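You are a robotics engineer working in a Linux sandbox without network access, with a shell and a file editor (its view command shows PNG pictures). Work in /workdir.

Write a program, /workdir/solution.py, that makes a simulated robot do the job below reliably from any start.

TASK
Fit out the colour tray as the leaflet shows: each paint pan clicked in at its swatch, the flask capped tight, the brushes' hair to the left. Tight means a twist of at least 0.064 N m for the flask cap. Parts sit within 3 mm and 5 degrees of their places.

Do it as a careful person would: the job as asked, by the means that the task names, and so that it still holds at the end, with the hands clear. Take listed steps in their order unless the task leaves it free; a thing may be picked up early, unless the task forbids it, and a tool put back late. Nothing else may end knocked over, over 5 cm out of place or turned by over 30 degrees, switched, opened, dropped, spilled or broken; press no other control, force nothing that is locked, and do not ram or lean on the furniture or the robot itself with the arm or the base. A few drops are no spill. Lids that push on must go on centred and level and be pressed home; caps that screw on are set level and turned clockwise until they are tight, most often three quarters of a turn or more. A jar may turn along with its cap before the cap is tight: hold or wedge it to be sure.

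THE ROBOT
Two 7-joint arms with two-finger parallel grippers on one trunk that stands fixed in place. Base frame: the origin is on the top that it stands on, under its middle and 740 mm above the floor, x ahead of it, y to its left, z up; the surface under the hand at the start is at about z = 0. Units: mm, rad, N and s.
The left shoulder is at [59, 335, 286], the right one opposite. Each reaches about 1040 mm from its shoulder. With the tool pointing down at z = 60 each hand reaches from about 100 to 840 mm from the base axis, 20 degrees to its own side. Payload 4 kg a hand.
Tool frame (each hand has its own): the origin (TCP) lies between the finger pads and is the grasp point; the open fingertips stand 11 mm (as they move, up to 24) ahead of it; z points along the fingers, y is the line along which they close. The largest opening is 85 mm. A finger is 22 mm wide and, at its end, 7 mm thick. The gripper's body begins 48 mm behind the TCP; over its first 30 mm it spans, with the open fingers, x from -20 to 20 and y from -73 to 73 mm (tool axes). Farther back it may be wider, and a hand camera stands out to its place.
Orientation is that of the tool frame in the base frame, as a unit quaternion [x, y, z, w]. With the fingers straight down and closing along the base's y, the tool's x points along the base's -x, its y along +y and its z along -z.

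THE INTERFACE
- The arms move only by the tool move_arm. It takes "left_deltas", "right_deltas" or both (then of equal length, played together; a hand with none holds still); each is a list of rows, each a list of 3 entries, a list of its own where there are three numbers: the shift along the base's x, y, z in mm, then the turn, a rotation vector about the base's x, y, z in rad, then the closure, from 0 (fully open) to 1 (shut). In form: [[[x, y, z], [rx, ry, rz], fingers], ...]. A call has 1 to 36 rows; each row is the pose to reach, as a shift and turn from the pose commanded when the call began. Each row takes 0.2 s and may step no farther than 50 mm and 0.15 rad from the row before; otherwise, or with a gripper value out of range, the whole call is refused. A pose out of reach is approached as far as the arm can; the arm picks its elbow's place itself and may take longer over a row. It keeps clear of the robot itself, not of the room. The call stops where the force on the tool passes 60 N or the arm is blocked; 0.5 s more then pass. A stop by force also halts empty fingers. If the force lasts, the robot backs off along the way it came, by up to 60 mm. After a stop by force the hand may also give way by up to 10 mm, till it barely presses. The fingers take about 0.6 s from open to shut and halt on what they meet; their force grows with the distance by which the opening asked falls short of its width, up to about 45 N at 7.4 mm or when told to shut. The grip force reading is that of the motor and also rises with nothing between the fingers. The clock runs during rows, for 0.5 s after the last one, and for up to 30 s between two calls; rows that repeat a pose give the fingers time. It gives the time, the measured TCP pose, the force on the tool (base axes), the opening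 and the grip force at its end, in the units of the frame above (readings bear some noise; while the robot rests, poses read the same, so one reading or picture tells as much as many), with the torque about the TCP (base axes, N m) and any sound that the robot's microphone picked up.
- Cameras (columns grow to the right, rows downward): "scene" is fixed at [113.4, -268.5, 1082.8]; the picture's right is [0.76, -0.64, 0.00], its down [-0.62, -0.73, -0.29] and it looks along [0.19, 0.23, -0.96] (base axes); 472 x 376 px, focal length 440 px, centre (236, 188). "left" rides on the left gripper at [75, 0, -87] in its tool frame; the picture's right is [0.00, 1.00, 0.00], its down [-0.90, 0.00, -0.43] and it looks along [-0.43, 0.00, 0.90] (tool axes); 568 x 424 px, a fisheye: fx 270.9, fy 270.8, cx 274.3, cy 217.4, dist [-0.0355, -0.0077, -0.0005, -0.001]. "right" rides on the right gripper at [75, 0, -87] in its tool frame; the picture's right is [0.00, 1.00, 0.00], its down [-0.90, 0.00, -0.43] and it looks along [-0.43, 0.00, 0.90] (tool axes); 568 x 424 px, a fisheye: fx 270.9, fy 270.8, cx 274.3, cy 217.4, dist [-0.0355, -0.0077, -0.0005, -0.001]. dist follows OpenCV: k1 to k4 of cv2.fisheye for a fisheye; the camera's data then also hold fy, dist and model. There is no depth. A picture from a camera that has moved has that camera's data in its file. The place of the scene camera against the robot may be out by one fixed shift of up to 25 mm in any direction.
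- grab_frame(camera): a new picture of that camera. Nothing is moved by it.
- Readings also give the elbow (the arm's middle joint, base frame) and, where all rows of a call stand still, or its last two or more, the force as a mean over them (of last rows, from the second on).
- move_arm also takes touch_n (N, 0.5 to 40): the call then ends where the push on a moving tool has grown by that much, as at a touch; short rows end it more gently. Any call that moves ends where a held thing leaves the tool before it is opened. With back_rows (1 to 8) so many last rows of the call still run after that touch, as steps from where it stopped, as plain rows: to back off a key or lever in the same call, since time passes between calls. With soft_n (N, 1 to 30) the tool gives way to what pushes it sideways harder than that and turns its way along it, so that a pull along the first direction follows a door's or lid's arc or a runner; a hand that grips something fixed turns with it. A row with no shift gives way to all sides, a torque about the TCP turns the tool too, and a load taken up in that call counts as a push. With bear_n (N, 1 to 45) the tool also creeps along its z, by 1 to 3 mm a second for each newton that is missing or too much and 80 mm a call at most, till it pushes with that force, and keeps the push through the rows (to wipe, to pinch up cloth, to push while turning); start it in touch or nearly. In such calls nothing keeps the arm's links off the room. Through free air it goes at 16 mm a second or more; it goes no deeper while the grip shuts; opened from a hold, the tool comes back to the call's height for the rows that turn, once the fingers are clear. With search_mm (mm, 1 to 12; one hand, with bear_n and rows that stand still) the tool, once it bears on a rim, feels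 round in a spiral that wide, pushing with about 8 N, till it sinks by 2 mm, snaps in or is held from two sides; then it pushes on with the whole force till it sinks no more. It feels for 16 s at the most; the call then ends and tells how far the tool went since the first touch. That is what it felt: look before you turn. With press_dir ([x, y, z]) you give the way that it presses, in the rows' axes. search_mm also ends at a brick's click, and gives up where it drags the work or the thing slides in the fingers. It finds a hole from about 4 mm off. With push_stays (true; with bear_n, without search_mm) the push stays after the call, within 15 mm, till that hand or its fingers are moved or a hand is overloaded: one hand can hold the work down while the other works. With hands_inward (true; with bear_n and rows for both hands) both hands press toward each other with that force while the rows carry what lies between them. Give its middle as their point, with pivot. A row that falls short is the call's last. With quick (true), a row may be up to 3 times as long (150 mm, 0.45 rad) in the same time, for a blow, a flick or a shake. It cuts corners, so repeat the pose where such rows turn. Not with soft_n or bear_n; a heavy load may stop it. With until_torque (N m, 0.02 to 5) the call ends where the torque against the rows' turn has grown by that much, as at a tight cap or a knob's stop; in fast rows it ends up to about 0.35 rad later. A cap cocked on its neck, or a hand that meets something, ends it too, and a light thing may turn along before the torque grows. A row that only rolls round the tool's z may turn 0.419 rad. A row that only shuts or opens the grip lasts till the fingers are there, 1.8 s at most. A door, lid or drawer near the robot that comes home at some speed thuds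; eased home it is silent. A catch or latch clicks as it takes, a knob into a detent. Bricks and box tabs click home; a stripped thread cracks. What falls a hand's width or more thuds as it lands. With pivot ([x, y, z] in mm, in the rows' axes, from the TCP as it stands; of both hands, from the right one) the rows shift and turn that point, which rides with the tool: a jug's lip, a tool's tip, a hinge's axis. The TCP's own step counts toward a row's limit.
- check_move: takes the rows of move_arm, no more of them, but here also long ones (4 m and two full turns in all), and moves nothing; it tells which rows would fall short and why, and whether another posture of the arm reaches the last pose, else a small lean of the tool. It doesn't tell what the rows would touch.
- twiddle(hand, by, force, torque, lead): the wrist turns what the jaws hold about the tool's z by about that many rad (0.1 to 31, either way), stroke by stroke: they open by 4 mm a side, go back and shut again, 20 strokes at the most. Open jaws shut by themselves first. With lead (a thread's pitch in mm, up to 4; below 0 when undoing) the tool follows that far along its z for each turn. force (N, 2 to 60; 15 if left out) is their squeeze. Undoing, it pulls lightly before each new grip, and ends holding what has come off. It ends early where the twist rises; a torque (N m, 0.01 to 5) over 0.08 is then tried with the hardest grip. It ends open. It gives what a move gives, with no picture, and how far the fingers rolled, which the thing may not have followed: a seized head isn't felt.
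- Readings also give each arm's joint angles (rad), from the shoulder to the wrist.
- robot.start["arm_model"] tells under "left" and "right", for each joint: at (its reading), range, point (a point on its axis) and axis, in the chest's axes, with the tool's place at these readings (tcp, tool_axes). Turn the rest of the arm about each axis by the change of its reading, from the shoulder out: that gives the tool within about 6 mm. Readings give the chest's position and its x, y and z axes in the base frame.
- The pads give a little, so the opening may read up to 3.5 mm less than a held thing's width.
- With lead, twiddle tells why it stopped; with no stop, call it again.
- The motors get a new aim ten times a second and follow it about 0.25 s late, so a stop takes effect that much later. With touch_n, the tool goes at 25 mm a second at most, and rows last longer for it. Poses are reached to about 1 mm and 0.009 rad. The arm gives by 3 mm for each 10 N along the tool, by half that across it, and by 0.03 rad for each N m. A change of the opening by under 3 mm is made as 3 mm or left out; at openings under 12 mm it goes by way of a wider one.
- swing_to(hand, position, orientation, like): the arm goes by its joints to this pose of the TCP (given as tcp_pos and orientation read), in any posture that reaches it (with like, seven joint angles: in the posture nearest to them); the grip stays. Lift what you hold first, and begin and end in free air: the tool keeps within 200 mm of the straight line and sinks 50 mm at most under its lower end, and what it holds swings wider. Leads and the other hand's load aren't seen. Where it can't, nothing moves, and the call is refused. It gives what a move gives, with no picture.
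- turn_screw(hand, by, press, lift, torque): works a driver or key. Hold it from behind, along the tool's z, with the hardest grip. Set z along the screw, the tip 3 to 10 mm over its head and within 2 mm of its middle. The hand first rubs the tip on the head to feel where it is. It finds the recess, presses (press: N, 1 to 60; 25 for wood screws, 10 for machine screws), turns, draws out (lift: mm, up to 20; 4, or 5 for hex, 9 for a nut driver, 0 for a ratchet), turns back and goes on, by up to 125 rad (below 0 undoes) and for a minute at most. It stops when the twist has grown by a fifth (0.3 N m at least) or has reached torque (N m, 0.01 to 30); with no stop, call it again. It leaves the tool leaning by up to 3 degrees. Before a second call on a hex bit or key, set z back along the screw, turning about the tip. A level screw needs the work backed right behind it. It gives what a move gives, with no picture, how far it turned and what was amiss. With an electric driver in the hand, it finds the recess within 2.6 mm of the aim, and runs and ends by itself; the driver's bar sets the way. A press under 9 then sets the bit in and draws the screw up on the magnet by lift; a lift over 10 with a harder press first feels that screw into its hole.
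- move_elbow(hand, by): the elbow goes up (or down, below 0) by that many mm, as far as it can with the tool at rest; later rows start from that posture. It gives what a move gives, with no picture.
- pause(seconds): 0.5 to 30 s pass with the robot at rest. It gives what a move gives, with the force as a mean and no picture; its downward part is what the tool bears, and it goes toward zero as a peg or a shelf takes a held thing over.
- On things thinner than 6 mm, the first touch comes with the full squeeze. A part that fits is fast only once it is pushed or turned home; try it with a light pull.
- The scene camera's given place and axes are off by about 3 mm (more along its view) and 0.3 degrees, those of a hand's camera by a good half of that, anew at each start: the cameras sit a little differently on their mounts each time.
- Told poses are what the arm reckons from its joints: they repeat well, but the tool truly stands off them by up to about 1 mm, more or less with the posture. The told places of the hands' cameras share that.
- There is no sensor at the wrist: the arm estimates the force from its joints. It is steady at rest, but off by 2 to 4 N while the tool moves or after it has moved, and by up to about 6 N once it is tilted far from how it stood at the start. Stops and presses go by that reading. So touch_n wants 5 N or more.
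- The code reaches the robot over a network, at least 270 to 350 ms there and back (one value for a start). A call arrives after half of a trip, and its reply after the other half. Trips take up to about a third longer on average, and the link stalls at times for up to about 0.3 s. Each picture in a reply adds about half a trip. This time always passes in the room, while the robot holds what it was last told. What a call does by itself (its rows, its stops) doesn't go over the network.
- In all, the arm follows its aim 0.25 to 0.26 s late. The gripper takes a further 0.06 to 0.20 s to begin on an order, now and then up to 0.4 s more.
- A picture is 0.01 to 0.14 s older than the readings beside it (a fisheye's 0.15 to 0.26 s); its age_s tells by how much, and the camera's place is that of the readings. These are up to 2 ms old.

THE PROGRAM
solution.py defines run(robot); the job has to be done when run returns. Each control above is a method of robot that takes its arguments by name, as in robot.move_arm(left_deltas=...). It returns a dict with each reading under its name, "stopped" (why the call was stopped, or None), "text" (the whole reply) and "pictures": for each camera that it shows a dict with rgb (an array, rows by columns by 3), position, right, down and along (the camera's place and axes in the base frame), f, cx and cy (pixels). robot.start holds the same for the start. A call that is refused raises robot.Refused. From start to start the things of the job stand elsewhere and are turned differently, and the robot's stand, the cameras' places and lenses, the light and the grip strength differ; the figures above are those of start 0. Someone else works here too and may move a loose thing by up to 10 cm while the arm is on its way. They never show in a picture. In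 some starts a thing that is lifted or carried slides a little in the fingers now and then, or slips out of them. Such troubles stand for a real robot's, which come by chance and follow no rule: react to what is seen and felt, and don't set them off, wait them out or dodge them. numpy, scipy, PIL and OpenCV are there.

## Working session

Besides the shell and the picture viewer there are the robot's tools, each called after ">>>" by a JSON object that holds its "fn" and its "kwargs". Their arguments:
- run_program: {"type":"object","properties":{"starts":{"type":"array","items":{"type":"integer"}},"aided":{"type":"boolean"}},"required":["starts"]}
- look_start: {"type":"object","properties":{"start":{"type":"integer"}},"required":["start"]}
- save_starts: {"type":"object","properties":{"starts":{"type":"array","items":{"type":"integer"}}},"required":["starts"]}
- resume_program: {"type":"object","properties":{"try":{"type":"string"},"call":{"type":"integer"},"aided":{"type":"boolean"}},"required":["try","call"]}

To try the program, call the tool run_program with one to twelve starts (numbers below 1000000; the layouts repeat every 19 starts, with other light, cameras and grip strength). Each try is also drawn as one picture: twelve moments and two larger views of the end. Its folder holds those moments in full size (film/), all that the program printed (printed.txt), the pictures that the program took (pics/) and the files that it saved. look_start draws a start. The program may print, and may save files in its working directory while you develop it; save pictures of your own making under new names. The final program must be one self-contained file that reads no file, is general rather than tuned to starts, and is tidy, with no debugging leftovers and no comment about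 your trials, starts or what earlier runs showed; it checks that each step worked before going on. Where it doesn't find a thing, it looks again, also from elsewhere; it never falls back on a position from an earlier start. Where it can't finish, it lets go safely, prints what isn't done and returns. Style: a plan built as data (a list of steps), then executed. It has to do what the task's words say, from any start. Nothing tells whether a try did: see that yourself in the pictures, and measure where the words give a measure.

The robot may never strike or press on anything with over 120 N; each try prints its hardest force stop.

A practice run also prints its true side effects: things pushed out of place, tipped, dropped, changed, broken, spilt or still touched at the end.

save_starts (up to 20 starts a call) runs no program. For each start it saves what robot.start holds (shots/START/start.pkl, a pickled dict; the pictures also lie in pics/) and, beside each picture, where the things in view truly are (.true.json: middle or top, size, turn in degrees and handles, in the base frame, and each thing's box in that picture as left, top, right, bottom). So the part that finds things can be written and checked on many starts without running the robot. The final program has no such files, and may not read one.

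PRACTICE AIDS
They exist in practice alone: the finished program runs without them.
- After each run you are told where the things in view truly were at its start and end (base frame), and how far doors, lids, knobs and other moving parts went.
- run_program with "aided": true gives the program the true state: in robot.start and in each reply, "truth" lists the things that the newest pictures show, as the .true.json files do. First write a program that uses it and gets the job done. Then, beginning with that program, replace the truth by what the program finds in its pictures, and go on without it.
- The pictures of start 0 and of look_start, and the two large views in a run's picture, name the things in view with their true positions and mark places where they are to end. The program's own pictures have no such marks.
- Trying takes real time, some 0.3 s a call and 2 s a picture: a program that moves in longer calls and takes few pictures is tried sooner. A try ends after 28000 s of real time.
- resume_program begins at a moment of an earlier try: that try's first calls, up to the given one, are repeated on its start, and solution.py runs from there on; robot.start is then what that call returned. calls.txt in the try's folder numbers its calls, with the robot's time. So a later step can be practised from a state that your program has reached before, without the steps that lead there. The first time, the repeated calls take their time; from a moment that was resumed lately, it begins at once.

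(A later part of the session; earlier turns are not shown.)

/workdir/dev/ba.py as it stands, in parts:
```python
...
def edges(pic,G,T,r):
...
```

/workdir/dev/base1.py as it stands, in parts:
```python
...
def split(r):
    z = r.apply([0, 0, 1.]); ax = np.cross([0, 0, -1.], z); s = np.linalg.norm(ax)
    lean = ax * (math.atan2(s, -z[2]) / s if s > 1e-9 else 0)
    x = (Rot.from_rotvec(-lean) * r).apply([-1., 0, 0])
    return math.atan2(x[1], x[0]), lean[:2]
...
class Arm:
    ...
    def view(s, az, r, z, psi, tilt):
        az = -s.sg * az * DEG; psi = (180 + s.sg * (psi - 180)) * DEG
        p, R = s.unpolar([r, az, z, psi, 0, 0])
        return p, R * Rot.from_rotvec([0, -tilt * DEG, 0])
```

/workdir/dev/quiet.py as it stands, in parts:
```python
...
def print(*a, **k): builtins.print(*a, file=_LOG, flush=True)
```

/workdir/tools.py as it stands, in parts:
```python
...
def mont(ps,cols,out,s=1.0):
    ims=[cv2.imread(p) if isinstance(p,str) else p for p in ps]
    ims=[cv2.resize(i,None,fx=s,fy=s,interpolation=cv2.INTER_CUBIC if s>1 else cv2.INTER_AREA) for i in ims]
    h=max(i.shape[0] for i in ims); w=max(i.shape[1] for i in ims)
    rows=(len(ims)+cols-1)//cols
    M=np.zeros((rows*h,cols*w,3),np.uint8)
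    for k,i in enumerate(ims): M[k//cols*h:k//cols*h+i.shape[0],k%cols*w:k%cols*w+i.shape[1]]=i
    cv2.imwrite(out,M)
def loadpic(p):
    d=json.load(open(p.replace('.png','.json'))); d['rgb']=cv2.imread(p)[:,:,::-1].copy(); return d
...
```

View /workdir/v/a.png

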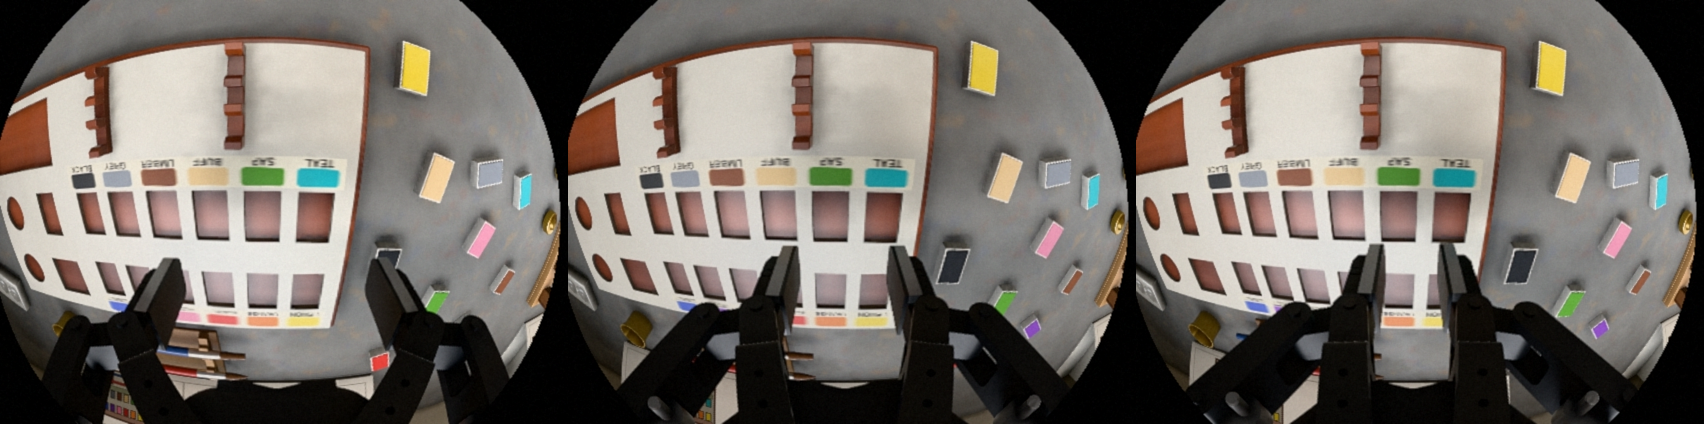

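```bash
mkdir -p /workdir/src && cd /workdir && cat > src/a_head.py <<'EOF'
"""Fits out the colour tray: pans, eraser, tile, cups, flask, cap and brushes, in the leaflet's order.

Units are mm, rad, N and s. The tray's own axes are X to the leaflet's right and Y to its back.
"""
import itertools
import math
from dataclasses import dataclass, field

import cv2
import numpy as np
from scipy.optimize import linear_sum_assignment
from scipy.spatial.transform import Rotation as Rot

DEG = math.pi / 180
UP = np.array([0.0, 0.0, 1.0])


def unit(angle):
    return np.array([math.cos(angle), math.sin(angle), 0.0])


def about_z(angle):
    return Rot.from_rotvec(angle * UP)


def wrap(angle, period=2 * math.pi):
    return (angle + period / 2) % period - period / 2


def heading(vector):
    return math.atan2(vector[1], vector[0])


def apart(a, b):
    """Distance as seen from above."""
    return math.hypot(a[0] - b[0], a[1] - b[1])


@dataclass
class Pose:
    place: np.ndarray
    turn: Rot

    @staticmethod
    def flat(x, y, z, yaw):
        return Pose(np.array([x, y, z], float), about_z(yaw))

    @property
    def yaw(self):
        return heading(self.turn.apply([1.0, 0, 0]))

    def at(self, points):
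        return self.place + self.turn.apply(np.array(points, float))

    def inverse(self):
        return Pose(-self.turn.inv().apply(self.place), self.turn.inv())

    def __mul__(self, other):
        return Pose(self.at(other.place), self.turn * other.turn)

    def moved(self, shift=(0, 0, 0), spin=(0, 0, 0)):
        return Pose(self.place + np.array(shift, float), Rot.from_rotvec(spin) * self.turn)


EOF
cat > src/c_view.py <<'EOF'
# ---------------------------------------------------------------- pictures and edge fits

class View:
    """A hand camera's picture, with its lens and the part of it that the gripper leaves free."""

    def __init__(self, picture, opening, mount):
        self.picture = picture
        self.image = cv2.GaussianBlur(picture['rgb'].astype(np.float32), (0, 0), 0.6)
        self.gap, self.flank = 1.93 * (opening / 2 - 2), 2.6 * (opening / 2 + 22)
        self.set_mount(mount)

    def set_mount(self, mount):
        """Corrects the told camera by a shift (mm), a turn (mrad) and a change of focal length (per mille)."""
        told = np.array([self.picture[key] for key in ('right', 'down', 'along')], float)
        self.place = np.array(self.picture['position'], float) + mount[:3] @ told
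        self.axes = Rot.from_rotvec(mount[3:6] / 1000).as_matrix().T @ told
        self.focal = np.array([self.picture['f'], self.picture['fy']]) * (1 + mount[6] / 1000)
        self.centre = np.array([self.picture['cx'], self.picture['cy']])

    def pixels(self, points):
        q = (points - self.place) @ self.axes.T
        across = np.hypot(q[..., 0], q[..., 1]) + 1e-9
        angle = np.minimum(np.arctan2(across, q[..., 2]), 1.3)
        bent = angle * np.polyval([*self.picture['dist'][::-1], 1], angle * angle)
        return self.centre + self.focal * q[..., :2] * (bent / across)[..., None]

    def shows(self, pixels):
        side, row = np.abs(pixels[..., 0] - self.centre[0]), pixels[..., 1]
        inside = (row > 3) & (np.hypot(side, row - self.centre[1]) < 266)
        return inside & ((row < 240) | ((side < self.gap) & (row < 330)) | ((side > self.flank) & (row < 290)))

    def sample(self, pixels):
        pixels = pixels.astype(np.float32)
        return cv2.remap(self.image, pixels[..., 0], pixels[..., 1], cv2.INTER_LINEAR)

    def colours(self, points):
        """The colours at those of the points that show."""
        pixels = self.pixels(points)
        pixels = pixels[self.shows(pixels)]
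        return self.sample(pixels[None])[0] if len(pixels) else np.zeros((0, 3))

    def from_above(self, middle, half, z, step):
        """The plane at height z as a square picture (columns along x, rows along y), and where it is valid."""
        ticks = np.arange(-half, half + step / 2, step)
        x, y = np.meshgrid(middle[0] + ticks, middle[1] + ticks)
        points = np.dstack([x, y, np.full_like(x, z)])
        pixels = self.pixels(points)
        return self.sample(pixels), self.shows(pixels), points


SLIDE = np.eye(6)[[0, 1, 5]] * [[1], [1], [DEG]]
SLIDE_AND_RISE = np.vstack([SLIDE, np.eye(6)[2]])


@dataclass
class Fit:
    pose: Pose
    share: float = 0.0
    seen: float = 0.0
    matches: tuple = ()


def robust_step(slopes, misses, stiffness):
    """The step that best takes up the misses, little swayed by outliers and held back by a prior."""
    step = np.zeros(slopes.shape[1])
    for scale in (1.5, 0.8, 0.5, 0.5):
        weighted = slopes.T / (1 + ((misses - slopes @ step) / scale) ** 2)
        step = np.linalg.solve(weighted @ slopes + np.diag(stiffness), weighted @ misses)
    return step


def fit_edges(view, edges, pose, reach, freedoms=SLIDE):
    """Lays a model's edges on the picture's. Each freedom is a shift and a turn; the first ones are searched."""
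    for stage in range(3):
        points, outward = pose.at(edges[:, :3]), pose.turn.apply(edges[:, 3:6])
        pixels = view.pixels(points)
        facing = np.sign(((view.place - points) * outward).sum(1))
        wanted = edges[:, 7] * facing >= 0
        used = wanted & view.shows(pixels)
        if used.sum() < 8:
            return Fit(pose)
        points, outward, pixels, model = points[used], outward[used], pixels[used], edges[used]
        along = view.pixels(points + np.cross(pose.turn.apply(UP), outward)) - pixels
        normal = along[:, ::-1] * [1, -1] / np.linalg.norm(along, axis=1)[:, None]
        normal *= np.sign(((view.pixels(points + outward) - pixels) * normal).sum(1))[:, None]
        slopes = np.stack([((view.pixels(points + f[:3] + np.cross(f[3:], points - pose.place)) - pixels)
                            * normal).sum(1) for f in freedoms], 1)
        searched = slopes[:, :len(reach)]
        span = int(2 * (np.abs(searched) @ reach).max()) + 2 if stage == 0 else 3
        profile = view.sample(pixels[:, None] + normal[:, None] * (np.arange(-span - 2, span + 3) / 2)[:, None])
        rise = profile[:, 4:] - profile[:, :-4]
        strength = np.linalg.norm(rise, axis=2) * (rise.sum(2) * model[:, 6:7] >= 0)
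        rows = np.arange(len(points))
        if stage == 0:
            counts = np.clip(np.abs(searched).max(0) * reach / 1.2, 1, 12).astype(int)
            grid = np.array(list(itertools.product(*[np.linspace(-r, r, 2 * n + 1) for r, n in zip(reach, counts)])))
            index = np.rint(2 * grid @ searched.T).astype(int) + span
            gain = np.sqrt(np.minimum(strength, 150))[rows, index].mean(1)
            step = np.zeros(len(freedoms))
            step[:len(reach)] = grid[np.argmax(gain * (1 - 0.03 * ((grid / reach) ** 2).sum(1)))]
        else:
            peak = np.clip(strength.argmax(1), 1, 2 * span - 1)
            before, top, after = (strength[rows, peak + k] for k in (-1, 0, 1))
            misses = (peak - span + np.clip((before - after) / (2 * (before - 2 * top + after) - 1e-6), -1, 1)) / 2
            good = (top > 14) & (top >= before) & (top >= after)
            step = robust_step(slopes[good], misses[good], np.full(len(freedoms), 0.3))
            good &= np.abs(misses - slopes @ step) < 0.9
        pose = pose.moved(*np.split(step @ freedoms, 2))
    matches = model[good, :3], (pixels + normal * misses[:, None])[good], normal[good]
    return Fit(pose, good.mean(), used.sum() / wanted.sum(), matches)


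EOF
cat > dev/meas.py <<'EOF'
import sys; sys.path.insert(0,'/workdir')
from tools import *
exec(open('src/a_head.py').read()); exec(open('src/c_view.py').read())
np.set_printoptions(precision=2,suppress=True,linewidth=200)
T,M,G,D,ps=pickle.load(open('ba009.pkl','rb'))
V=[View(loadpic(p),85,M[int('right' in p)]) for p in ps]
def crop(v,P,r=45,s=5):
    u=v.pixels(np.array(P,float)); im=cv2.getRectSubPix(v.picture['rgb'][:,:,::-1].copy(),(2*r,2*r),(float(u[0]),float(u[1])))
    return cv2.resize(im,None,fx=s,fy=s,interpolation=cv2.INTER_CUBIC)
tr={t['name']:t for t in json.load(open('shots/4/pics/000_scene.true.json'))['things']}
if __name__=='__main__':
    print({k:(v['centre'],v['yaw']) for k,v in tr.items()})
    f=tr['square water flask']['centre']
    ims=[crop(V[k],[f[0],f[1],35],60,4) for k in (2,3,4)]+[crop(V[5],[245,-455,5],40,6)]+[crop(V[k],[490,-262,14],60,4) for k in (8,9)]+[crop(V[6],tr['china mixing tile']['centre'],120,2)]+[crop(V[18],tr['pink paint pan']['centre'],48,5)]
    mont(ims,4,'v/a.png')
EOF
python3 dev/meas.py
```

```text
{'colour tray': ([346.0, -140.0, 17.0], -91.0), 'square water flask': ([325.0, -355.0, 26.0], -96.0), 'brass dipper cup': ([372.0, -415.0, 14.0], 60.0), 'putty eraser': ([126.0, -210.0, 8.0], 89.0), 'china mixing tile': ([455.0, -402.0, 8.0], 76.0), 'red pocket brush': ([519.0, -130.0, 16.0], -90.0), 'blue pocket brush': ([482.0, -130.0, 16.0], -90.0), 'yellow paint pan': ([259.0, 50.0, 6.0], -95.0), 'orange paint pan': ([107.0, 89.0, 6.0], -27.0), 'red paint pan': ([514.0, 77.0, 6.0], -71.0), 'pink paint pan': ([373.0, 137.0, 6.0], -111.0), 'purple paint pan': ([486.0, 176.0, 6.0], -47.0), 'blue paint pan': ([190.0, -23.0, 6.0], -90.0), 'teal paint pan': ([327.0, 185.0, 6.0], 110.0), 'green paint pan': ([436.0, 109.0, 6.0],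 -99.0)}
```

View /workdir/v/a.png

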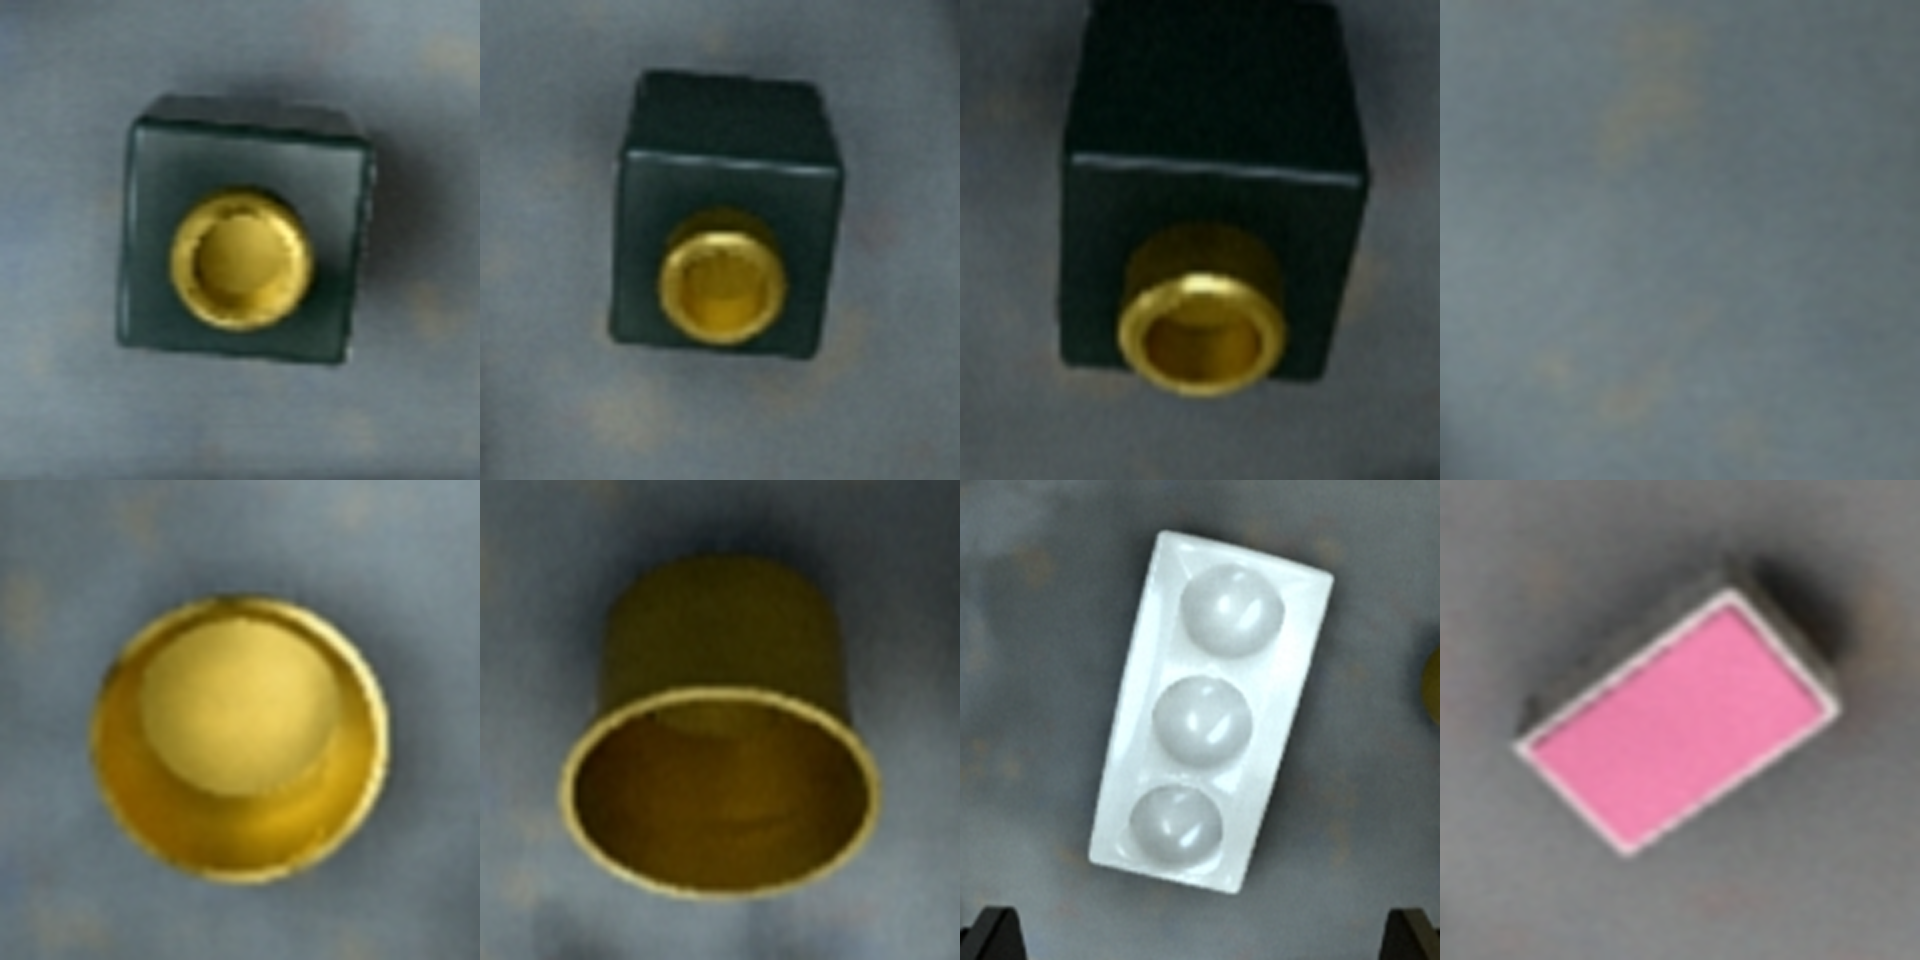

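```bash
cd /workdir && cat > dev/meas2.py <<'EOF'
exec(open('dev/meas.py').read().split("if __name__")[0])
def ring(z,w,h=None,sign=0,side=0,x=0,y=0,gap=3.):
    if h is None:
        a=np.linspace(0,2*np.pi,int(np.pi*w/gap),endpoint=False); n=np.stack([np.cos(a),np.sin(a)],1); p=n*w/2
    else:
        p=[];n=[]
        for nx,ny in((1,0),(-1,0),(0,1),(0,-1)):
            L=h if nx else w
            for t in np.linspace(-1,1,max(2,int(L/gap)))*(L/2-2): p.append([nx*w/2+t*abs(ny),ny*h/2+t*abs(nx)]); n.append([nx,ny])
        p=np.array(p);n=np.array(n,float)
    o=np.ones((len(p),1)); return np.hstack([p+[x,y],o*z,n,o*0,o*sign,o*side])
# brass blobs
for k in range(1,10):
    im=V[k].picture['rgb'].astype(int); m=((im[...,0]-im[...,2]>70)&(im[...,1]>.65*im[...,0])).astype(np.uint8)
    n,l,st,c=cv2.connectedComponentsWithStats(m); print(k,V[k].place,[(hit(V[k].picture,c[i],10)[:2].round(),st[i,4]) for i in range(1,n) if st[i,4]>60 and hit(V[k].picture,c[i],10)[1]<-200])
EOF
python3 dev/meas2.py
```

```text
1 [ 395.25 -415.51  339.67] [(array([ 313., -348.]), np.int32(165)), (array([ 367., -417.]), np.int32(770)), (array([ 344., -263.]), np.int32(108)), (array([ 489., -257.]), np.int32(404))]
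2 [ 323.31 -389.34  189.47] [(array([ 376., -420.]), np.int32(2086)), (array([ 219., -401.]), np.int32(748)), (array([ 326., -348.]), np.int32(843)), (array([ 497., -259.]), np.int32(749)), (array([ 293., -238.]), np.int32(1647)), (array([ 339., -264.]), np.int32(129)), (array([ -48., -210.]), np.int32(64)), (array([ 351., -200.]), np.int32(213))]
3 [ 397.95 -355.98  188.98] [(array([ 488., -249.]), np.int32(251)), (array([ 371., -419.]), np.int32(2232)), (array([ 347., -259.]), np.int32(650)), (array([ 307., -354.]), np.int32(618)), (array([ 300., -235.]), np.int32(153)), (array([ 220., -397.]), np.int32(359))]
4 [ 408.16 -356.69  134.44] [(array([ 365., -420.]), np.int32(3023)), (array([ 289., -355.]), np.int32(628)), (array([ 220., -397.]), np.int32(313))]
5 [ 316.78 -469.47  198.87] [(array([ 377., -410.]), np.int32(1831)), (array([ 329., -325.]), np.int32(391)), (array([ 349., -260.]), np.int32(191)), (array([ 297., -224.]), np.int32(545)), (array([ 220., -399.]), np.int32(626))]
6 [ 453.01 -435.75  159.36] [(array([ 364., -415.]), np.int32(2516)), (array([ 219., -401.]), np.int32(232)), (array([ 281., -329.]), np.int32(225)), (array([ 493., -252.]), np.int32(905))]
7 [ 526.19 -415.86  148.87] [(array([ 489., -252.]), np.int32(1397)), (array([ 353., -416.]), np.int32(566))]
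8 [ 488.91 -295.45  159.36] [(array([ 491., -261.]), np.int32(3995)), (array([ 600., -270.]), np.int32(143)), (array([ 636., -265.]), np.int32(201)), (array([ 636., -233.]), np.int32(139))]
9 [ 488.21 -356.66  109.64] [(array([ 491., -247.]), np.int32(1420)), (array([ 278., -235.]), np.int32(1066))]
```

```bash
cd /workdir && sed -i '/^# brass blobs/,$d' dev/meas2.py && cat > dev/meas3.py <<'EOF'
exec(open('dev/meas2.py').read())
def multi(name,ks,x,y,yaw,z,w,h=None,sign=0,side=0,free='xyzwh'):
    p=np.array([x,y,yaw*DEG,z,w,h or 0.])
    def mk(p): return ring(p[3],p[4],p[5] if h else None,sign,side), Pose.flat(p[0],p[1],0,p[2])
    for it in range(4):
        e,ps=mk(p); ms=[]
        for k in ks:
            f=fit_edges(V[k],e,ps,np.array([2.,2,3]) if it else np.array([4.,4,4]))
            if f.share>.3: ms.append((k,f))
        def res(q):
            out=[]
            for k,f in ms:
                P=f.matches[0]*[q[4]/p[4],(q[5]/p[5] if h else q[4]/p[4]),0]+[0,0,q[3]]
                out.append(((V[k].pixels(Pose.flat(q[0],q[1],0,q[2]).at(P))-f.matches[1])*f.matches[2]).sum(1))
            return np.concatenate(out)
        r=res(p); J=np.stack([(res(p+np.eye(6)[i]*1e-4)-r)/1e-4 for i in range(6)],1)
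        st=np.array([1e-3 if c in free else 1e6 for c in 'xyxzwh']); st[2]=1
        p=p+robust_step(J,-r,st)
    print(name,p[:2],round(p[2]/DEG,1),'z %.2f w %.2f h %.2f'%tuple(p[3:]),[(k,round(f.share,2)) for k,f in ms],np.abs(r).mean().round(2))
    return p
if __name__=='__main__':
    multi('flask top',[2,3,4,5,6],325,-355,-96,44,34,34,1,-1)
    multi('neck',[2,3,4,5,6],325,-355,0,52,18,None,-1)
    multi('neck in',[2,3,4,5,6],325,-355,0,52,13,None,1)
    multi('cup top',[2,3,4,5,6],372,-415,0,28,36,None,-1)
    multi('cup top',[7,8,9],490,-262,0,28,36,None,-1)
    multi('cup in',[2,3,4,5,6],372,-415,0,28,33,None,1)
    multi('cup foot',[2,3,5,6,7],372,-415,0,0,32,None,0,1,'w')
    multi('cap',[2,3,4,5,6],220,-399,0,10,23,None,-1)
    multi('tile',[2,3,6,7],455,-402,76,15,100,48,-1)
    for n in ('pink','teal','green'):
        t=tr[n+' paint pan']; multi(n,[17,18,19,20,21],*t['centre'][:2],t['yaw'],11,16.6,27.6,1); multi(n+' out',[17,18,19,20,21],*t['centre'][:2],t['yaw'],11,19,30,-1)
    mont([crop(V[k],[220,-399,5],30,7) for k in (2,3,5,4)],4,'v/a.png')
EOF
python3 dev/meas3.py
```

```text
flask top [ 324.82 -355.51] -95.6 z 41.23 w 33.29 h 33.71 [(2, np.float64(0.94)), (3, np.float64(1.0)), (4, np.float64(0.88)), (5, np.float64(0.91)), (6, np.float64(0.64))] 0.26
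neck [ 324.91 -355.37] 10.7 z 51.49 w 17.92 h 0.00 [(2, np.float64(0.89)), (3, np.float64(1.0)), (4, np.float64(1.0)), (5, np.float64(0.89)), (6, np.float64(0.67))] 0.32
neck in [ 324.66 -355.52] 4.1 z 52.46 w 12.79 h 0.00 [(2, np.float64(0.62)), (3, np.float64(0.85)), (4, np.float64(0.85)), (5, np.float64(1.0)), (6, np.float64(1.0))] 0.29
cup top [ 371.51 -415.5 ] 31.6 z 29.09 w 37.41 h 0.00 [(2, np.float64(1.0)), (3, np.float64(0.54)), (4, np.float64(0.59)), (5, np.float64(0.62)), (6, np.float64(1.0))] 0.25
cup top [ 489.87 -262.13] -14.5 z 28.25 w 37.38 h 0.00 [(7, np.float64(0.49)), (8, np.float64(0.64)), (9, np.float64(0.87))] 0.24
cup in [ 371.41 -415.65] -75.9 z 29.38 w 33.99 h 0.00 [(2, np.float64(0.86)), (3, np.float64(0.66)), (4, np.float64(0.46)), (5, np.float64(0.94)), (6, np.float64(1.0))] 0.45
cup foot [ 372. -415.] -3.3 z 0.00 w 30.09 h 0.00 [(2, np.float64(0.54)), (3, np.float64(0.92)), (5, np.float64(0.71)), (6, np.float64(0.92)), (7, np.float64(0.8))] 1.06
cap [ 217.12 -399.19] 17.9 z 12.67 w 25.29 h 0.00 [(2, np.float64(1.0)), (3, np.float64(0.65)), (4, np.float64(0.58)), (5, np.float64(1.0)), (6, np.float64(1.0))] 0.32
tile [ 454.7  -402.34] 76.2 z 14.41 w 99.55 h 47.91 [(2, np.float64(1.0)), (3, np.float64(1.0)), (6, np.float64(1.0)), (7, np.float64(0.96))] 0.32
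pink [371.17 135.62] -110.9 z 11.72 w 16.48 h 27.46 [(17, np.float64(1.0)), (18, np.float64(1.0)), (19, np.float64(0.61))] 0.17
pink out [372.61 136.12] -110.8 z 6.07 w 20.54 h 31.41 [(17, np.float64(1.0)), (18, np.float64(1.0)), (19, np.float64(0.81)), (20, np.float64(1.0)), (21, np.float64(0.59))] 1.0
teal [325.98 182.34] 109.4 z 13.05 w 16.31 h 27.29 [(17, np.float64(1.0)), (18, np.float64(1.0)), (19, np.float64(0.61)), (20, np.float64(0.58)), (21, np.float64(0.68))] 1.2
teal out [327.34 184.35] 109.4 z 10.21 w 20.04 h 32.76 [(17, np.float64(0.81)), (18, np.float64(1.0)), (19, np.float64(0.78)), (20, np.float64(0.94)), (21, np.float64(0.94))] 1.33
green [438.99 106.71] -99.4 z 7.20 w 17.61 h 29.18 [(17, np.float64(0.9)), (18, np.float64(1.0)), (19, np.float64(1.0)), (20, np.float64(1.0))] 0.69
green out [438.92 106.7 ] -99.5 z 6.95 w 20.57 h 32.00 [(17, np.float64(1.0)), (18, np.float64(1.0)), (19, np.float64(1.0)), (20, np.float64(0.94))] 0.77
```

View /workdir/v/a.png

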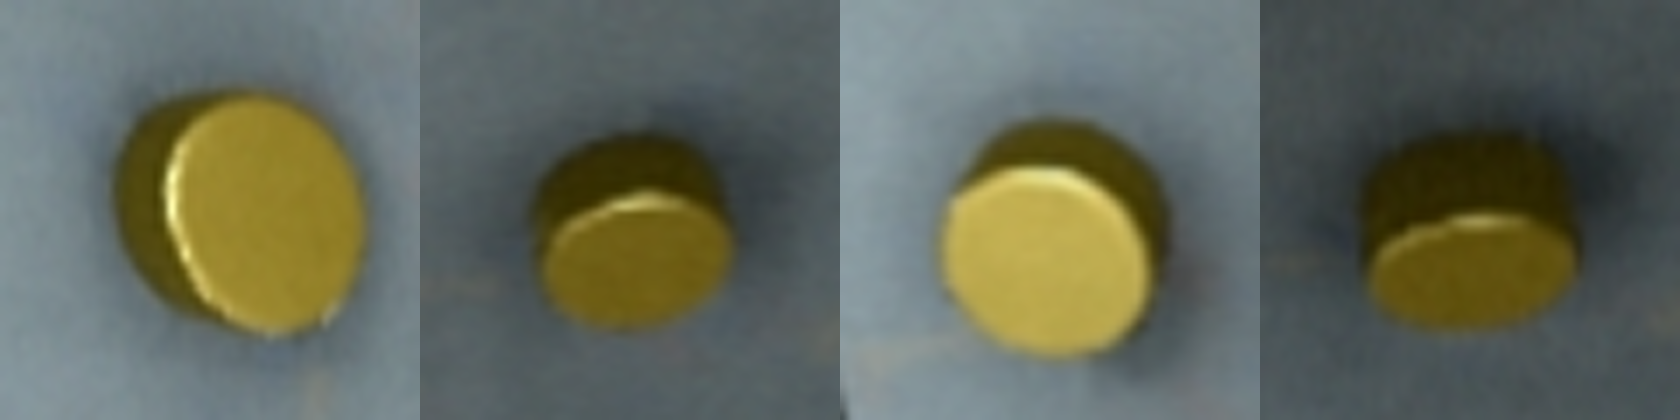

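```bash
cd /workdir && cat > src/b_model.py <<'EOF'
# ---------------------------------------------------------------- the kit

PLATE, FLOOR = 19.0, 14.0    # heights of the tray's white plate and of its wells' floors
RAIL_TOP, NOTCH = 34.0, 25.0
RAILS = (-89.5, -10.5)
BRIGHT, DARK = -1, 1         # an outline's inside against its outside
NEAR, FAR = 1, -1            # the half of an outline that can be told apart


def outline(z, size, inside=0, half=0, middle=(0, 0), spacing=3.0):
    """Rows of point, outward normal, contrast and half along a level circle (one size) or rectangle (two)."""
    if len(size) == 1:
        angles = np.linspace(0, 2 * math.pi, int(math.pi * size[0] / spacing), endpoint=False)
        rows = [(*(unit(a) * size[0] / 2), *unit(a)) for a in angles]
    else:
        rows = []
        for k in range(4):
            depth, length = size[k % 2] / 2, size[1 - k % 2] - 4
            normal, tangent = unit(k * math.pi / 2), unit((k + 1) * math.pi / 2)
            for t in np.linspace(-length / 2, length / 2, max(2, int(length / spacing) + 1)):
                rows.append((*(normal * depth + tangent * t), *normal))
    return np.array([(x + middle[0], y + middle[1], z, *normal, inside, half) for x, y, _, *normal in rows])


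@dataclass(eq=False)
class Kind:
    name: str
    size: tuple          # seen from above: a diameter, or lengths along its x and y
    height: float        # of the top that is seen from above
    edges: np.ndarray
    well: tuple = ()
    tips: float = 0.0    # how far over its foot the fingertips end when it is gripped

    @property
    def period(self):
        """The turn after which it looks the same."""
        return 0 if len(self.size) == 1 else math.pi / 2 if self.size[0] == self.size[1] else math.pi

    @property
    def radius(self):
        return np.linalg.norm(self.size) / 2


PAN = Kind('pan', (19, 30), 11, np.vstack([outline(11, (16.5, 27.5), DARK, spacing=2),
                                           outline(11, (19.2, 30.2), BRIGHT, spacing=2)]), (19.8, 30.8), 6.0)
ERASER = Kind('eraser', (22, 34), 16, outline(15.7, (22, 34), spacing=2), (23.2, 35.2), 7.5)
TILE = Kind('tile', (100, 48), 15, outline(14.7, (100, 48), BRIGHT), (101.3, 49.1), 6.5)
CUP = Kind('cup', (37,), 28, outline(28, (37,), spacing=2), (33.1,), 12.0)
NECK = outline(52, (18,), BRIGHT, spacing=2)
FLASK = Kind('flask', (34, 34), 42, np.vstack([outline(41.5, (33.7, 33.7), 0, FAR), NECK,
                                               outline(0.5, (33.7, 33.7), DARK, NEAR)]), (35.2, 35.2), 22.0)
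CAP = Kind('cap', (25.5,), 13, np.vstack([outline(12.7, (25.3,), spacing=2),
                                          outline(0.3, (25.5,), DARK, NEAR)]), (), 3.0)

PAN_WELLS = [(-132 + 29 * k, y) for y in (55, 1) for k in range(6)]
SWATCHES = [(x, 83.4 if y > 30 else -22.4) for x, y in PAN_WELLS]
WELLS = {**{well: PAN for well in PAN_WELLS},
         (62, 2): ERASER, (94, -60): TILE, (122, 60): CUP, (122, 2): CUP, (62, 60): FLASK}


def tray_edges(filled):
    parts = [outline(PLATE, (306.4, 184.3), BRIGHT, spacing=7)]
    parts += [outline(PLATE, kind.well, DARK, middle=well, spacing=6)
              for well, kind in WELLS.items() if well not in filled]
    parts += [outline(PLATE, (21.8, 9.8), DARK, middle=swatch, spacing=8) for swatch in SWATCHES]
    return np.vstack(parts)


EOF
cat > src/d_find.py <<'EOF'
# ---------------------------------------------------------------- finding things

def tray_pattern(step, filled):
    """The tray's light and dark areas as a square picture, with the even part taken out."""
    ticks = np.arange(-200, 201, step)
    x, y = np.meshgrid(ticks, ticks)

    def box(middle, size):
        return (np.abs(x - middle[0]) < size[0] / 2) & (np.abs(y - middle[1]) < size[-1] / 2)

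    pattern = 2.0 * box((0, 0), (306, 184)) - box((0, 0), (316, 194))
    for well, kind in WELLS.items():
        pattern[box(well, kind.well)] = 0.3 if well in filled else -0.6
    for rail in RAILS:
        pattern[box((rail, -64), (9, 50))] = -0.6
    pattern = cv2.GaussianBlur(pattern.astype(np.float32), (0, 0), 0.8)
    return pattern - cv2.GaussianBlur(pattern, (0, 0), 20 / step)


def refit_tray(view, pose, filled):
    """The tray near a known pose, or None."""
    fit = fit_edges(view, tray_edges(filled), pose, np.array([6, 6, 2.0]), SLIDE_AND_RISE)
    return fit if fit.share > 0.5 and fit.seen > 0.2 else None


def find_tray(view, filled):
    """The tray anywhere in the picture, or None."""
    step = 4
    image, valid, points = view.from_above(view.place + 110 * view.axes[2], 440, PLATE, step)
    level = np.log(image.min(2) + 30)
    spread = [cv2.GaussianBlur(a.astype(np.float32), (0, 0), 20 / step) for a in (level * valid, valid)]
    relief = (np.clip(level - spread[0] / (spread[1] + 1e-6), -0.3, 0.3) * valid).astype(np.float32)
    pattern, peaks = tray_pattern(step, filled), []
    for degrees in range(0, 360, 3):
        spin = cv2.getRotationMatrix2D(((len(pattern) - 1) / 2,) * 2, -degrees, 1)
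        scores = cv2.filter2D(relief, -1, cv2.warpAffine(pattern, spin, pattern.shape), borderType=cv2.BORDER_CONSTANT)
        _, score, _, (column, row) = cv2.minMaxLoc(scores)
        peaks.append((score, *points[row, column, :2], degrees * DEG))
    fits = [refit_tray(view, Pose.flat(x, y, 0, yaw), filled) for _, x, y, yaw in sorted(peaks)[-4:]]
    return max(filter(None, fits), key=lambda fit: fit.share, default=None)


def calibrate(views, fits):
    """The camera's mount and the tray's pose that explain several pictures of the tray together."""
    def misses(guess):
        tray, found = Pose.flat(guess[7], guess[8], 0, guess[9] / 1000), []
        for view, fit in zip(views, fits):
            view.set_mount(guess[:7])
            points, pixels, normals = fit.matches
            found.append(((view.pixels(tray.at(points)) - pixels) * normals).sum(1))
        return np.concatenate(found)

    guess = np.array([0] * 7 + [*fits[0].pose.place[:2], 1000 * fits[0].pose.yaw], float)
    for _ in range(2):
        now = misses(guess)
        slopes = np.stack([(misses(guess + 0.01 * e) - now) / 0.01 for e in np.eye(10)], 1)
        guess = guess + robust_step(slopes, -now, [1, 1, 1, 0.3, 0.3, 0.3, 1, 0, 0, 0])
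    return guess[:7], Pose.flat(guess[7], guess[8], 0, guess[9] / 1000), np.abs(misses(guess)).mean()


@dataclass
class Sighting:
    kind: Kind
    pose: Pose
    quality: float
    distance: float
    colour: np.ndarray
    info: dict = None


def patch(size, z, middle=(0, 0)):
    """Points spread over a level rectangle."""
    x, y = np.meshgrid(np.linspace(-0.5, 0.5, 7) * size[0], np.linspace(-0.5, 0.5, 7) * size[-1])
    return np.stack([x.ravel() + middle[0], y.ravel() + middle[1], np.full(x.size, z)], 1)


def sight(view, kind, pose, reach=(3, 3, 6)):
    """A thing of this kind lying on the table near this pose, or None."""
    freedoms = SLIDE if kind.period else SLIDE[:2]
    fit = fit_edges(view, kind.edges, pose, np.array(reach[:len(freedoms)], float), freedoms)
    if fit.share < 0.6 or fit.seen < 0.8:
        return None
    top = view.colours(fit.pose.at(patch(np.array(kind.size) * (0.55 if kind.period else 0.5), kind.height)))
    around = view.colours(fit.pose.at(outline(kind.height, tuple(np.array(kind.size) + 22))[:, :3]))
    if len(top) < 20 or len(around) < 10:
        return None
    colour, table = np.median(top, 0), np.median(around, 0)
    info = dict(table=table, even=np.linalg.norm(top - colour, axis=1).mean() / (np.linalg.norm(colour) + 20),
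                free=np.mean(np.linalg.norm(around - table, axis=1) < 0.25 * np.linalg.norm(table)), share=fit.share)
    return Sighting(kind, fit.pose, fit.share, np.linalg.norm(view.place - fit.pose.place), colour, info)


def find_parts(view, kinds, middle=None, half=330):
    """All things of these kinds whose outlines show in the picture."""
    step, level = 1.5, 11
    image, valid, points = view.from_above(view.place + 90 * view.axes[2] if middle is None else middle, half, level, step)
    gx, gy = (cv2.Sobel(image, cv2.CV_32F, *order) / 8 for order in ((1, 0), (0, 1)))
    xx, yy, xy = ((a * b).sum(2) for a, b in ((gx, gx), (gy, gy), (gx, gy)))
    scale = (valid / (xx + yy + 5.0 ** 2)).astype(np.float32)
    fields = (xx - yy) * scale, 2 * xy * scale
    found = []
    for kind in kinds:
        zoom = (view.place[2] - level) / (view.place[2] - kind.height)
        ring = outline(0, kind.size, spacing=1)
        reach = int(kind.radius * zoom / step) + 2
        yaws = np.linspace(0, kind.period, max(1, int(kind.period * kind.radius / 3)), endpoint=False)
        scores = np.zeros((len(yaws), *valid.shape), np.float32)
        for score, yaw in zip(scores, yaws):
            cells = np.rint(about_z(yaw).apply(ring[:, :3]) * zoom / step).astype(int) + reach
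            doubled = 2 * (np.arctan2(ring[:, 4], ring[:, 3]) + yaw)
            for values, weights in zip(fields, (np.cos(doubled), np.sin(doubled))):
                kernel = np.zeros((2 * reach + 1,) * 2, np.float32)
                np.add.at(kernel, (cells[:, 1], cells[:, 0]), weights / len(ring))
                score += cv2.filter2D(values, -1, kernel, borderType=cv2.BORDER_CONSTANT)
        best = scores.max(0)
        for row, column in np.argwhere((best > 0.45) & (best >= cv2.dilate(best, np.ones((13, 13))))):
            x, y, _ = view.place + (points[row, column] - view.place) / zoom
            s = sight(view, kind, Pose.flat(x, y, 0, yaws[scores[:, row, column].argmax()]))
            if s: s.info['coarse'] = best[row, column]
            found.append(s)
    return list(filter(None, found))


EOF
cat > dev/lib.py <<'EOF'
import sys,time,os; sys.path.insert(0,'/workdir')
from tools import *
for f in sorted(glob.glob('/workdir/src/[a-d]_*.py')): exec(compile(open(f).read(),f,'exec'))
np.set_printoptions(precision=2,suppress=True,linewidth=200)
def survey(n):
    d=sorted(glob.glob(f'/workdir/runs/00[678]_start{n}'))[-1]
    ps=[p for p in sorted(glob.glob(d+'/pics/*.png')) if 'scene' not in p]
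    vs=[View(loadpic(p),85,np.zeros(7)) for p in ps]
    for v,p in zip(vs,ps): v.path=p
    return vs
def truth(n): return json.load(open(f'/workdir/shots/{n}/pics/000_scene.true.json'))['things']
EOF
cat > dev/t1.py <<'EOF'
exec(open('dev/lib.py').read())
trays={}
for n in range(19):
    vs=survey(n); t=truth(n)[0]; t0=time.process_time(); out=[]; best=None
    for v in vs:
        f=find_tray(v,())
        if f:
            out.append('%.0f,%.0f,%.0f/%.2f/%.2f'%(*(f.pose.place[:2]-t['centre'][:2]),wrap(f.pose.yaw-t['yaw']*DEG)/DEG,f.share,f.seen))
            if not best or f.seen*f.share>best.seen*best.share: best=f
        else: out.append('-')
    trays[n]=(best.pose.place,best.pose.yaw)
    print(n,'%.2fs'%((time.process_time()-t0)/len(vs)),' '.join(out))
pickle.dump(trays,open('v/trays.pkl','wb'))
EOF
python3 dev/t1.py
```

```text
0 1.01s -1,-2,1/0.98/1.00 -2,-0,0/0.97/0.96 -1,1,0/1.00/0.72 -2,0,0/0.92/0.90 - -2,-1,0/0.92/1.00 1,-2,0/0.99/0.44 2,-1,1/0.99/0.87 - -1,-2,0/0.99/1.00
1 1.03s 2,-1,0/0.99/0.84 1,-3,0/0.97/1.00 -0,-2,0/0.98/0.44 -1,-2,0/0.97/0.97 - 1,-2,0/0.97/1.00 2,-0,-0/1.00/0.69 2,-0,-0/0.98/0.88 - 2,-2,0/0.99/1.00
2 0.75s -2,-1,0/0.97/0.91 -0,-3,0/0.96/1.00 -1,-3,0/1.00/0.20 -1,-2,0/0.95/0.69 - -2,-2,0/0.93/0.61 -0,-2,0/0.97/1.00 -0,-1,0/0.99/0.86 0,-1,0/0.99/0.71 - 0,-2,0/0.98/0.22 0,-1,0/0.99/1.00
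3 0.79s 3,-1,1/0.99/0.94 0,-0,0/0.99/1.00 0,-0,0/0.97/0.56 -0,-1,0/0.97/0.94 - -0,-0,0/0.98/1.00 4,-1,1/0.99/0.68 4,0,1/1.00/0.92 - 2,-1,1/0.99/1.00
4 0.98s 0,-0,-0/0.98/0.83 -3,-1,-0/0.99/0.89 -3,-0,-0/1.00/0.93 -3,-1,-0/1.00/0.80 - -3,-2,-0/0.98/1.00 - 0,0,-0/0.98/0.69 - -0,-0,-0/0.99/1.00
5 0.99s -3,-2,0/0.98/0.92 -1,-1,0/1.00/0.45 - -1,-1,0/0.98/1.00 1,0,0/1.00/0.22 -0,-1,0/1.00/0.88 - -1,-3,0/0.99/0.98 - -3,-1,0/0.99/0.93
6 0.89s -3,1,0/0.99/0.88 -2,1,0/0.98/1.00 -2,1,0/0.97/0.41 -0,0,0/0.96/0.95 - -2,1,0/0.97/1.00 -2,-1,0/1.00/0.73 -3,-1,0/1.00/0.86 - -3,1,0/0.99/1.00
7 0.86s -0,-1,-0/0.89/0.40 -2,-2,-0/0.96/0.52 -2,-1,-0/0.99/0.32 -3,1,-0/0.97/0.99 -2,-1,-0/1.00/0.34 -1,-1,-0/0.98/0.75 - -0,-3,-1/0.91/1.00 - -1,-2,-1/0.98/0.79
8 0.83s 1,0,-0/0.97/1.00 -0,1,0/0.98/1.00 -0,1,0/1.00/0.42 -0,0,-0/0.98/0.97 - -0,0,0/0.99/1.00 1,1,-0/0.99/0.70 0,-0,-0/1.00/0.88 - 1,0,-0/0.99/1.00
9 0.85s 0,-1,1/0.98/0.98 -2,5,0/0.99/0.82 1,6,0/1.00/0.70 -0,5,0/0.99/0.92 - -2,5,0/0.99/1.00 - 2,0,1/0.98/0.75 - -1,-1,1/0.99/1.00
10 0.88s -4,2,-0/0.95/0.83 -5,1,0/0.94/1.00 -3,2,0/0.99/0.87 -2,1,0/0.99/0.82 - -4,0,0/0.99/1.00 - -6,1,-0/0.93/0.69 - -4,1,-0/0.99/1.00
11 0.98s -1,-1,-0/0.92/0.72 -0,-2,0/1.00/0.49 -2,-2,0/1.00/0.25 -3,-1,0/0.96/0.99 0,-1,0/0.97/0.27 -0,-2,0/0.99/0.74 - -1,-2,-0/0.94/1.00 -2,-0,-0/1.00/0.31 -1,-1,-0/0.99/0.74
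12 0.99s -2,-2,0/0.97/0.86 -1,-3,0/0.98/0.50 -1,-2,0/1.00/0.38 -1,-2,0/0.98/1.00 1,-1,0/0.99/0.36 -1,-1,1/0.99/0.62 0,-2,0/0.99/0.87 - -0,-1,0/0.96/0.81 - -1,-2,0/0.99/0.85 -2,-1,0/0.99/0.95
13 1.01s 1,-1,-0/0.99/0.86 -5,-3,-0/0.99/0.89 -5,0,-0/1.00/0.35 -4,-1,-0/0.98/0.97 - -5,-3,-0/0.99/1.00 1,-1,-0/1.00/0.56 1,-0,-0/0.99/0.92 - 0,-0,-0/0.99/1.00
14 1.01s -1,-0,-0/0.98/1.00 -1,-3,-0/0.99/1.00 -2,-1,-1/1.00/0.83 -3,-1,-0/0.99/0.88 - -1,-3,-0/0.98/1.00 0,-0,-0/0.97/0.48 0,0,-0/0.98/0.86 - -1,0,-0/0.99/1.00
15 1.05s 1,-0,0/0.99/0.96 -2,0,0/0.95/0.93 -1,0,0/1.00/0.64 -2,1,0/0.98/0.92 - -1,0,0/0.98/1.00 - 1,0,0/0.98/0.83 - 1,0,0/0.99/1.00
16 1.01s 1,-1,0/0.99/0.89 -3,-1,0/0.98/1.00 -3,1,0/0.99/0.45 -2,-0,0/0.98/0.96 - -3,-1,0/0.99/1.00 1,-1,1/1.00/0.72 -0,-0,0/1.00/0.86 - 0,-1,0/0.98/1.00
17 0.99s -1,-1,-0/0.99/0.98 -4,-1,0/0.98/1.00 -4,1,0/1.00/0.77 -3,0,0/0.99/0.89 - -4,-1,0/0.99/1.00 -1,-0,0/0.99/0.44 -2,-1,-0/0.99/0.85 - -2,0,-0/0.99/1.00
18 0.97s -2,-0,-0/0.99/0.96 -1,-3,-0/0.97/0.97 -3,-2,-0/0.97/0.85 -4,-2,-0/0.93/0.87 - -1,-3,-0/0.97/1.00 -1,-1,-0/0.97/0.42 -2,-1,-0/0.98/0.83 - -2,-0,-0/0.99/1.00
```

```bash
cd /workdir && cat >> dev/lib.py <<'EOF'
def calibrated(n):
    vs=survey(n); pl,yaw=pickle.load(open('/workdir/v/trays.pkl','rb'))[n]; out={}
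    for side in ('left','right'):
        mine=[v for v in vs if side in v.path]; fs=[(v,refit_tray(v,Pose.flat(pl[0],pl[1],0,yaw),())) for v in mine]; fs=[(v,f) for v,f in fs if f and f.share>.85]
        m,tray,err=calibrate(*zip(*fs)); out[side]=(m,tray,err)
        for v in mine: v.set_mount(m)
    return vs,out
KINDS=[PAN,ERASER,TILE,CUP,FLASK,CAP]
EOF
cat > dev/t2.py <<'EOF'
exec(open('dev/lib.py').read())
cv2.setNumThreads(1)
for n in map(int,sys.argv[1:]):
    vs,cal=calibrated(n); t=truth(n)[0]; t0=time.process_time(); rows=[]
    for i,v in enumerate(vs):
        for s in find_parts(v,KINDS): rows.append(dict(view=i,kind=s.kind.name,xy=s.pose.place[:2],yaw=s.pose.yaw,dist=s.distance,colour=s.colour,**s.info))
    pickle.dump((rows,cal['left'][1].place,cal['left'][1].yaw),open(f'v/s{n}.pkl','wb'))
    print(n,len(rows),'%.2fs'%((time.process_time()-t0)/len(vs)),*[(c[0],c[1].place[:2]-t['centre'][:2],round(float(c[2]),2)) for c in cal.values()])
EOF
(python3 dev/t2.py 0 1 2 3 4 5 6 7 8 9 > v/o1.txt &  python3 dev/t2.py 10 11 12 13 14 15 16 17 18 > v/o2.txt; wait); cat v/o1.txt v/o2.txt | sed 's/array//g'
```

```text
Still running in the background as job /tmp/bash_jobs.1000/71eb07ac478f (pid 2364).
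```

```bash
cd /workdir && cat v/o1.txt v/o2.txt | sed 's/array//g'; ls -la v/s*.pkl
```

```text
-rw-r--r-- 1 agent agent  84212 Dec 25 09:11 v/s0.pkl
-rw-r--r-- 1 agent agent  92425 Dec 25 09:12 v/s1.pkl
-rw-r--r-- 1 agent agent  66780 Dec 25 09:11 v/s10.pkl
-rw-r--r-- 1 agent agent  85534 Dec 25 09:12 v/s11.pkl
-rw-r--r-- 1 agent agent  95000 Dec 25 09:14 v/s12.pkl
-rw-r--r-- 1 agent agent 103812 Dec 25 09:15 v/s13.pkl
-rw-r--r-- 1 agent agent  91702 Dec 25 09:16 v/s14.pkl
-rw-r--r-- 1 agent agent  90642 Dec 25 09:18 v/s15.pkl
-rw-r--r-- 1 agent agent 100644 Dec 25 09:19 v/s16.pkl
-rw-r--r-- 1 agent agent  72201 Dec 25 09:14 v/s2.pkl
-rw-r--r-- 1 agent agent  90621 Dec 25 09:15 v/s3.pkl
-rw-r--r-- 1 agent agent  87266 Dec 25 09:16 v/s4.pkl
-rw-r--r-- 1 agent agent 113501 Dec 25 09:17 v/s5.pkl
-rw-r--r-- 1 agent agent  89320 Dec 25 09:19 v/s6.pkl
-rw-r--r-- 1 agent agent  68852 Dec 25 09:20 v/s7.pkl
```

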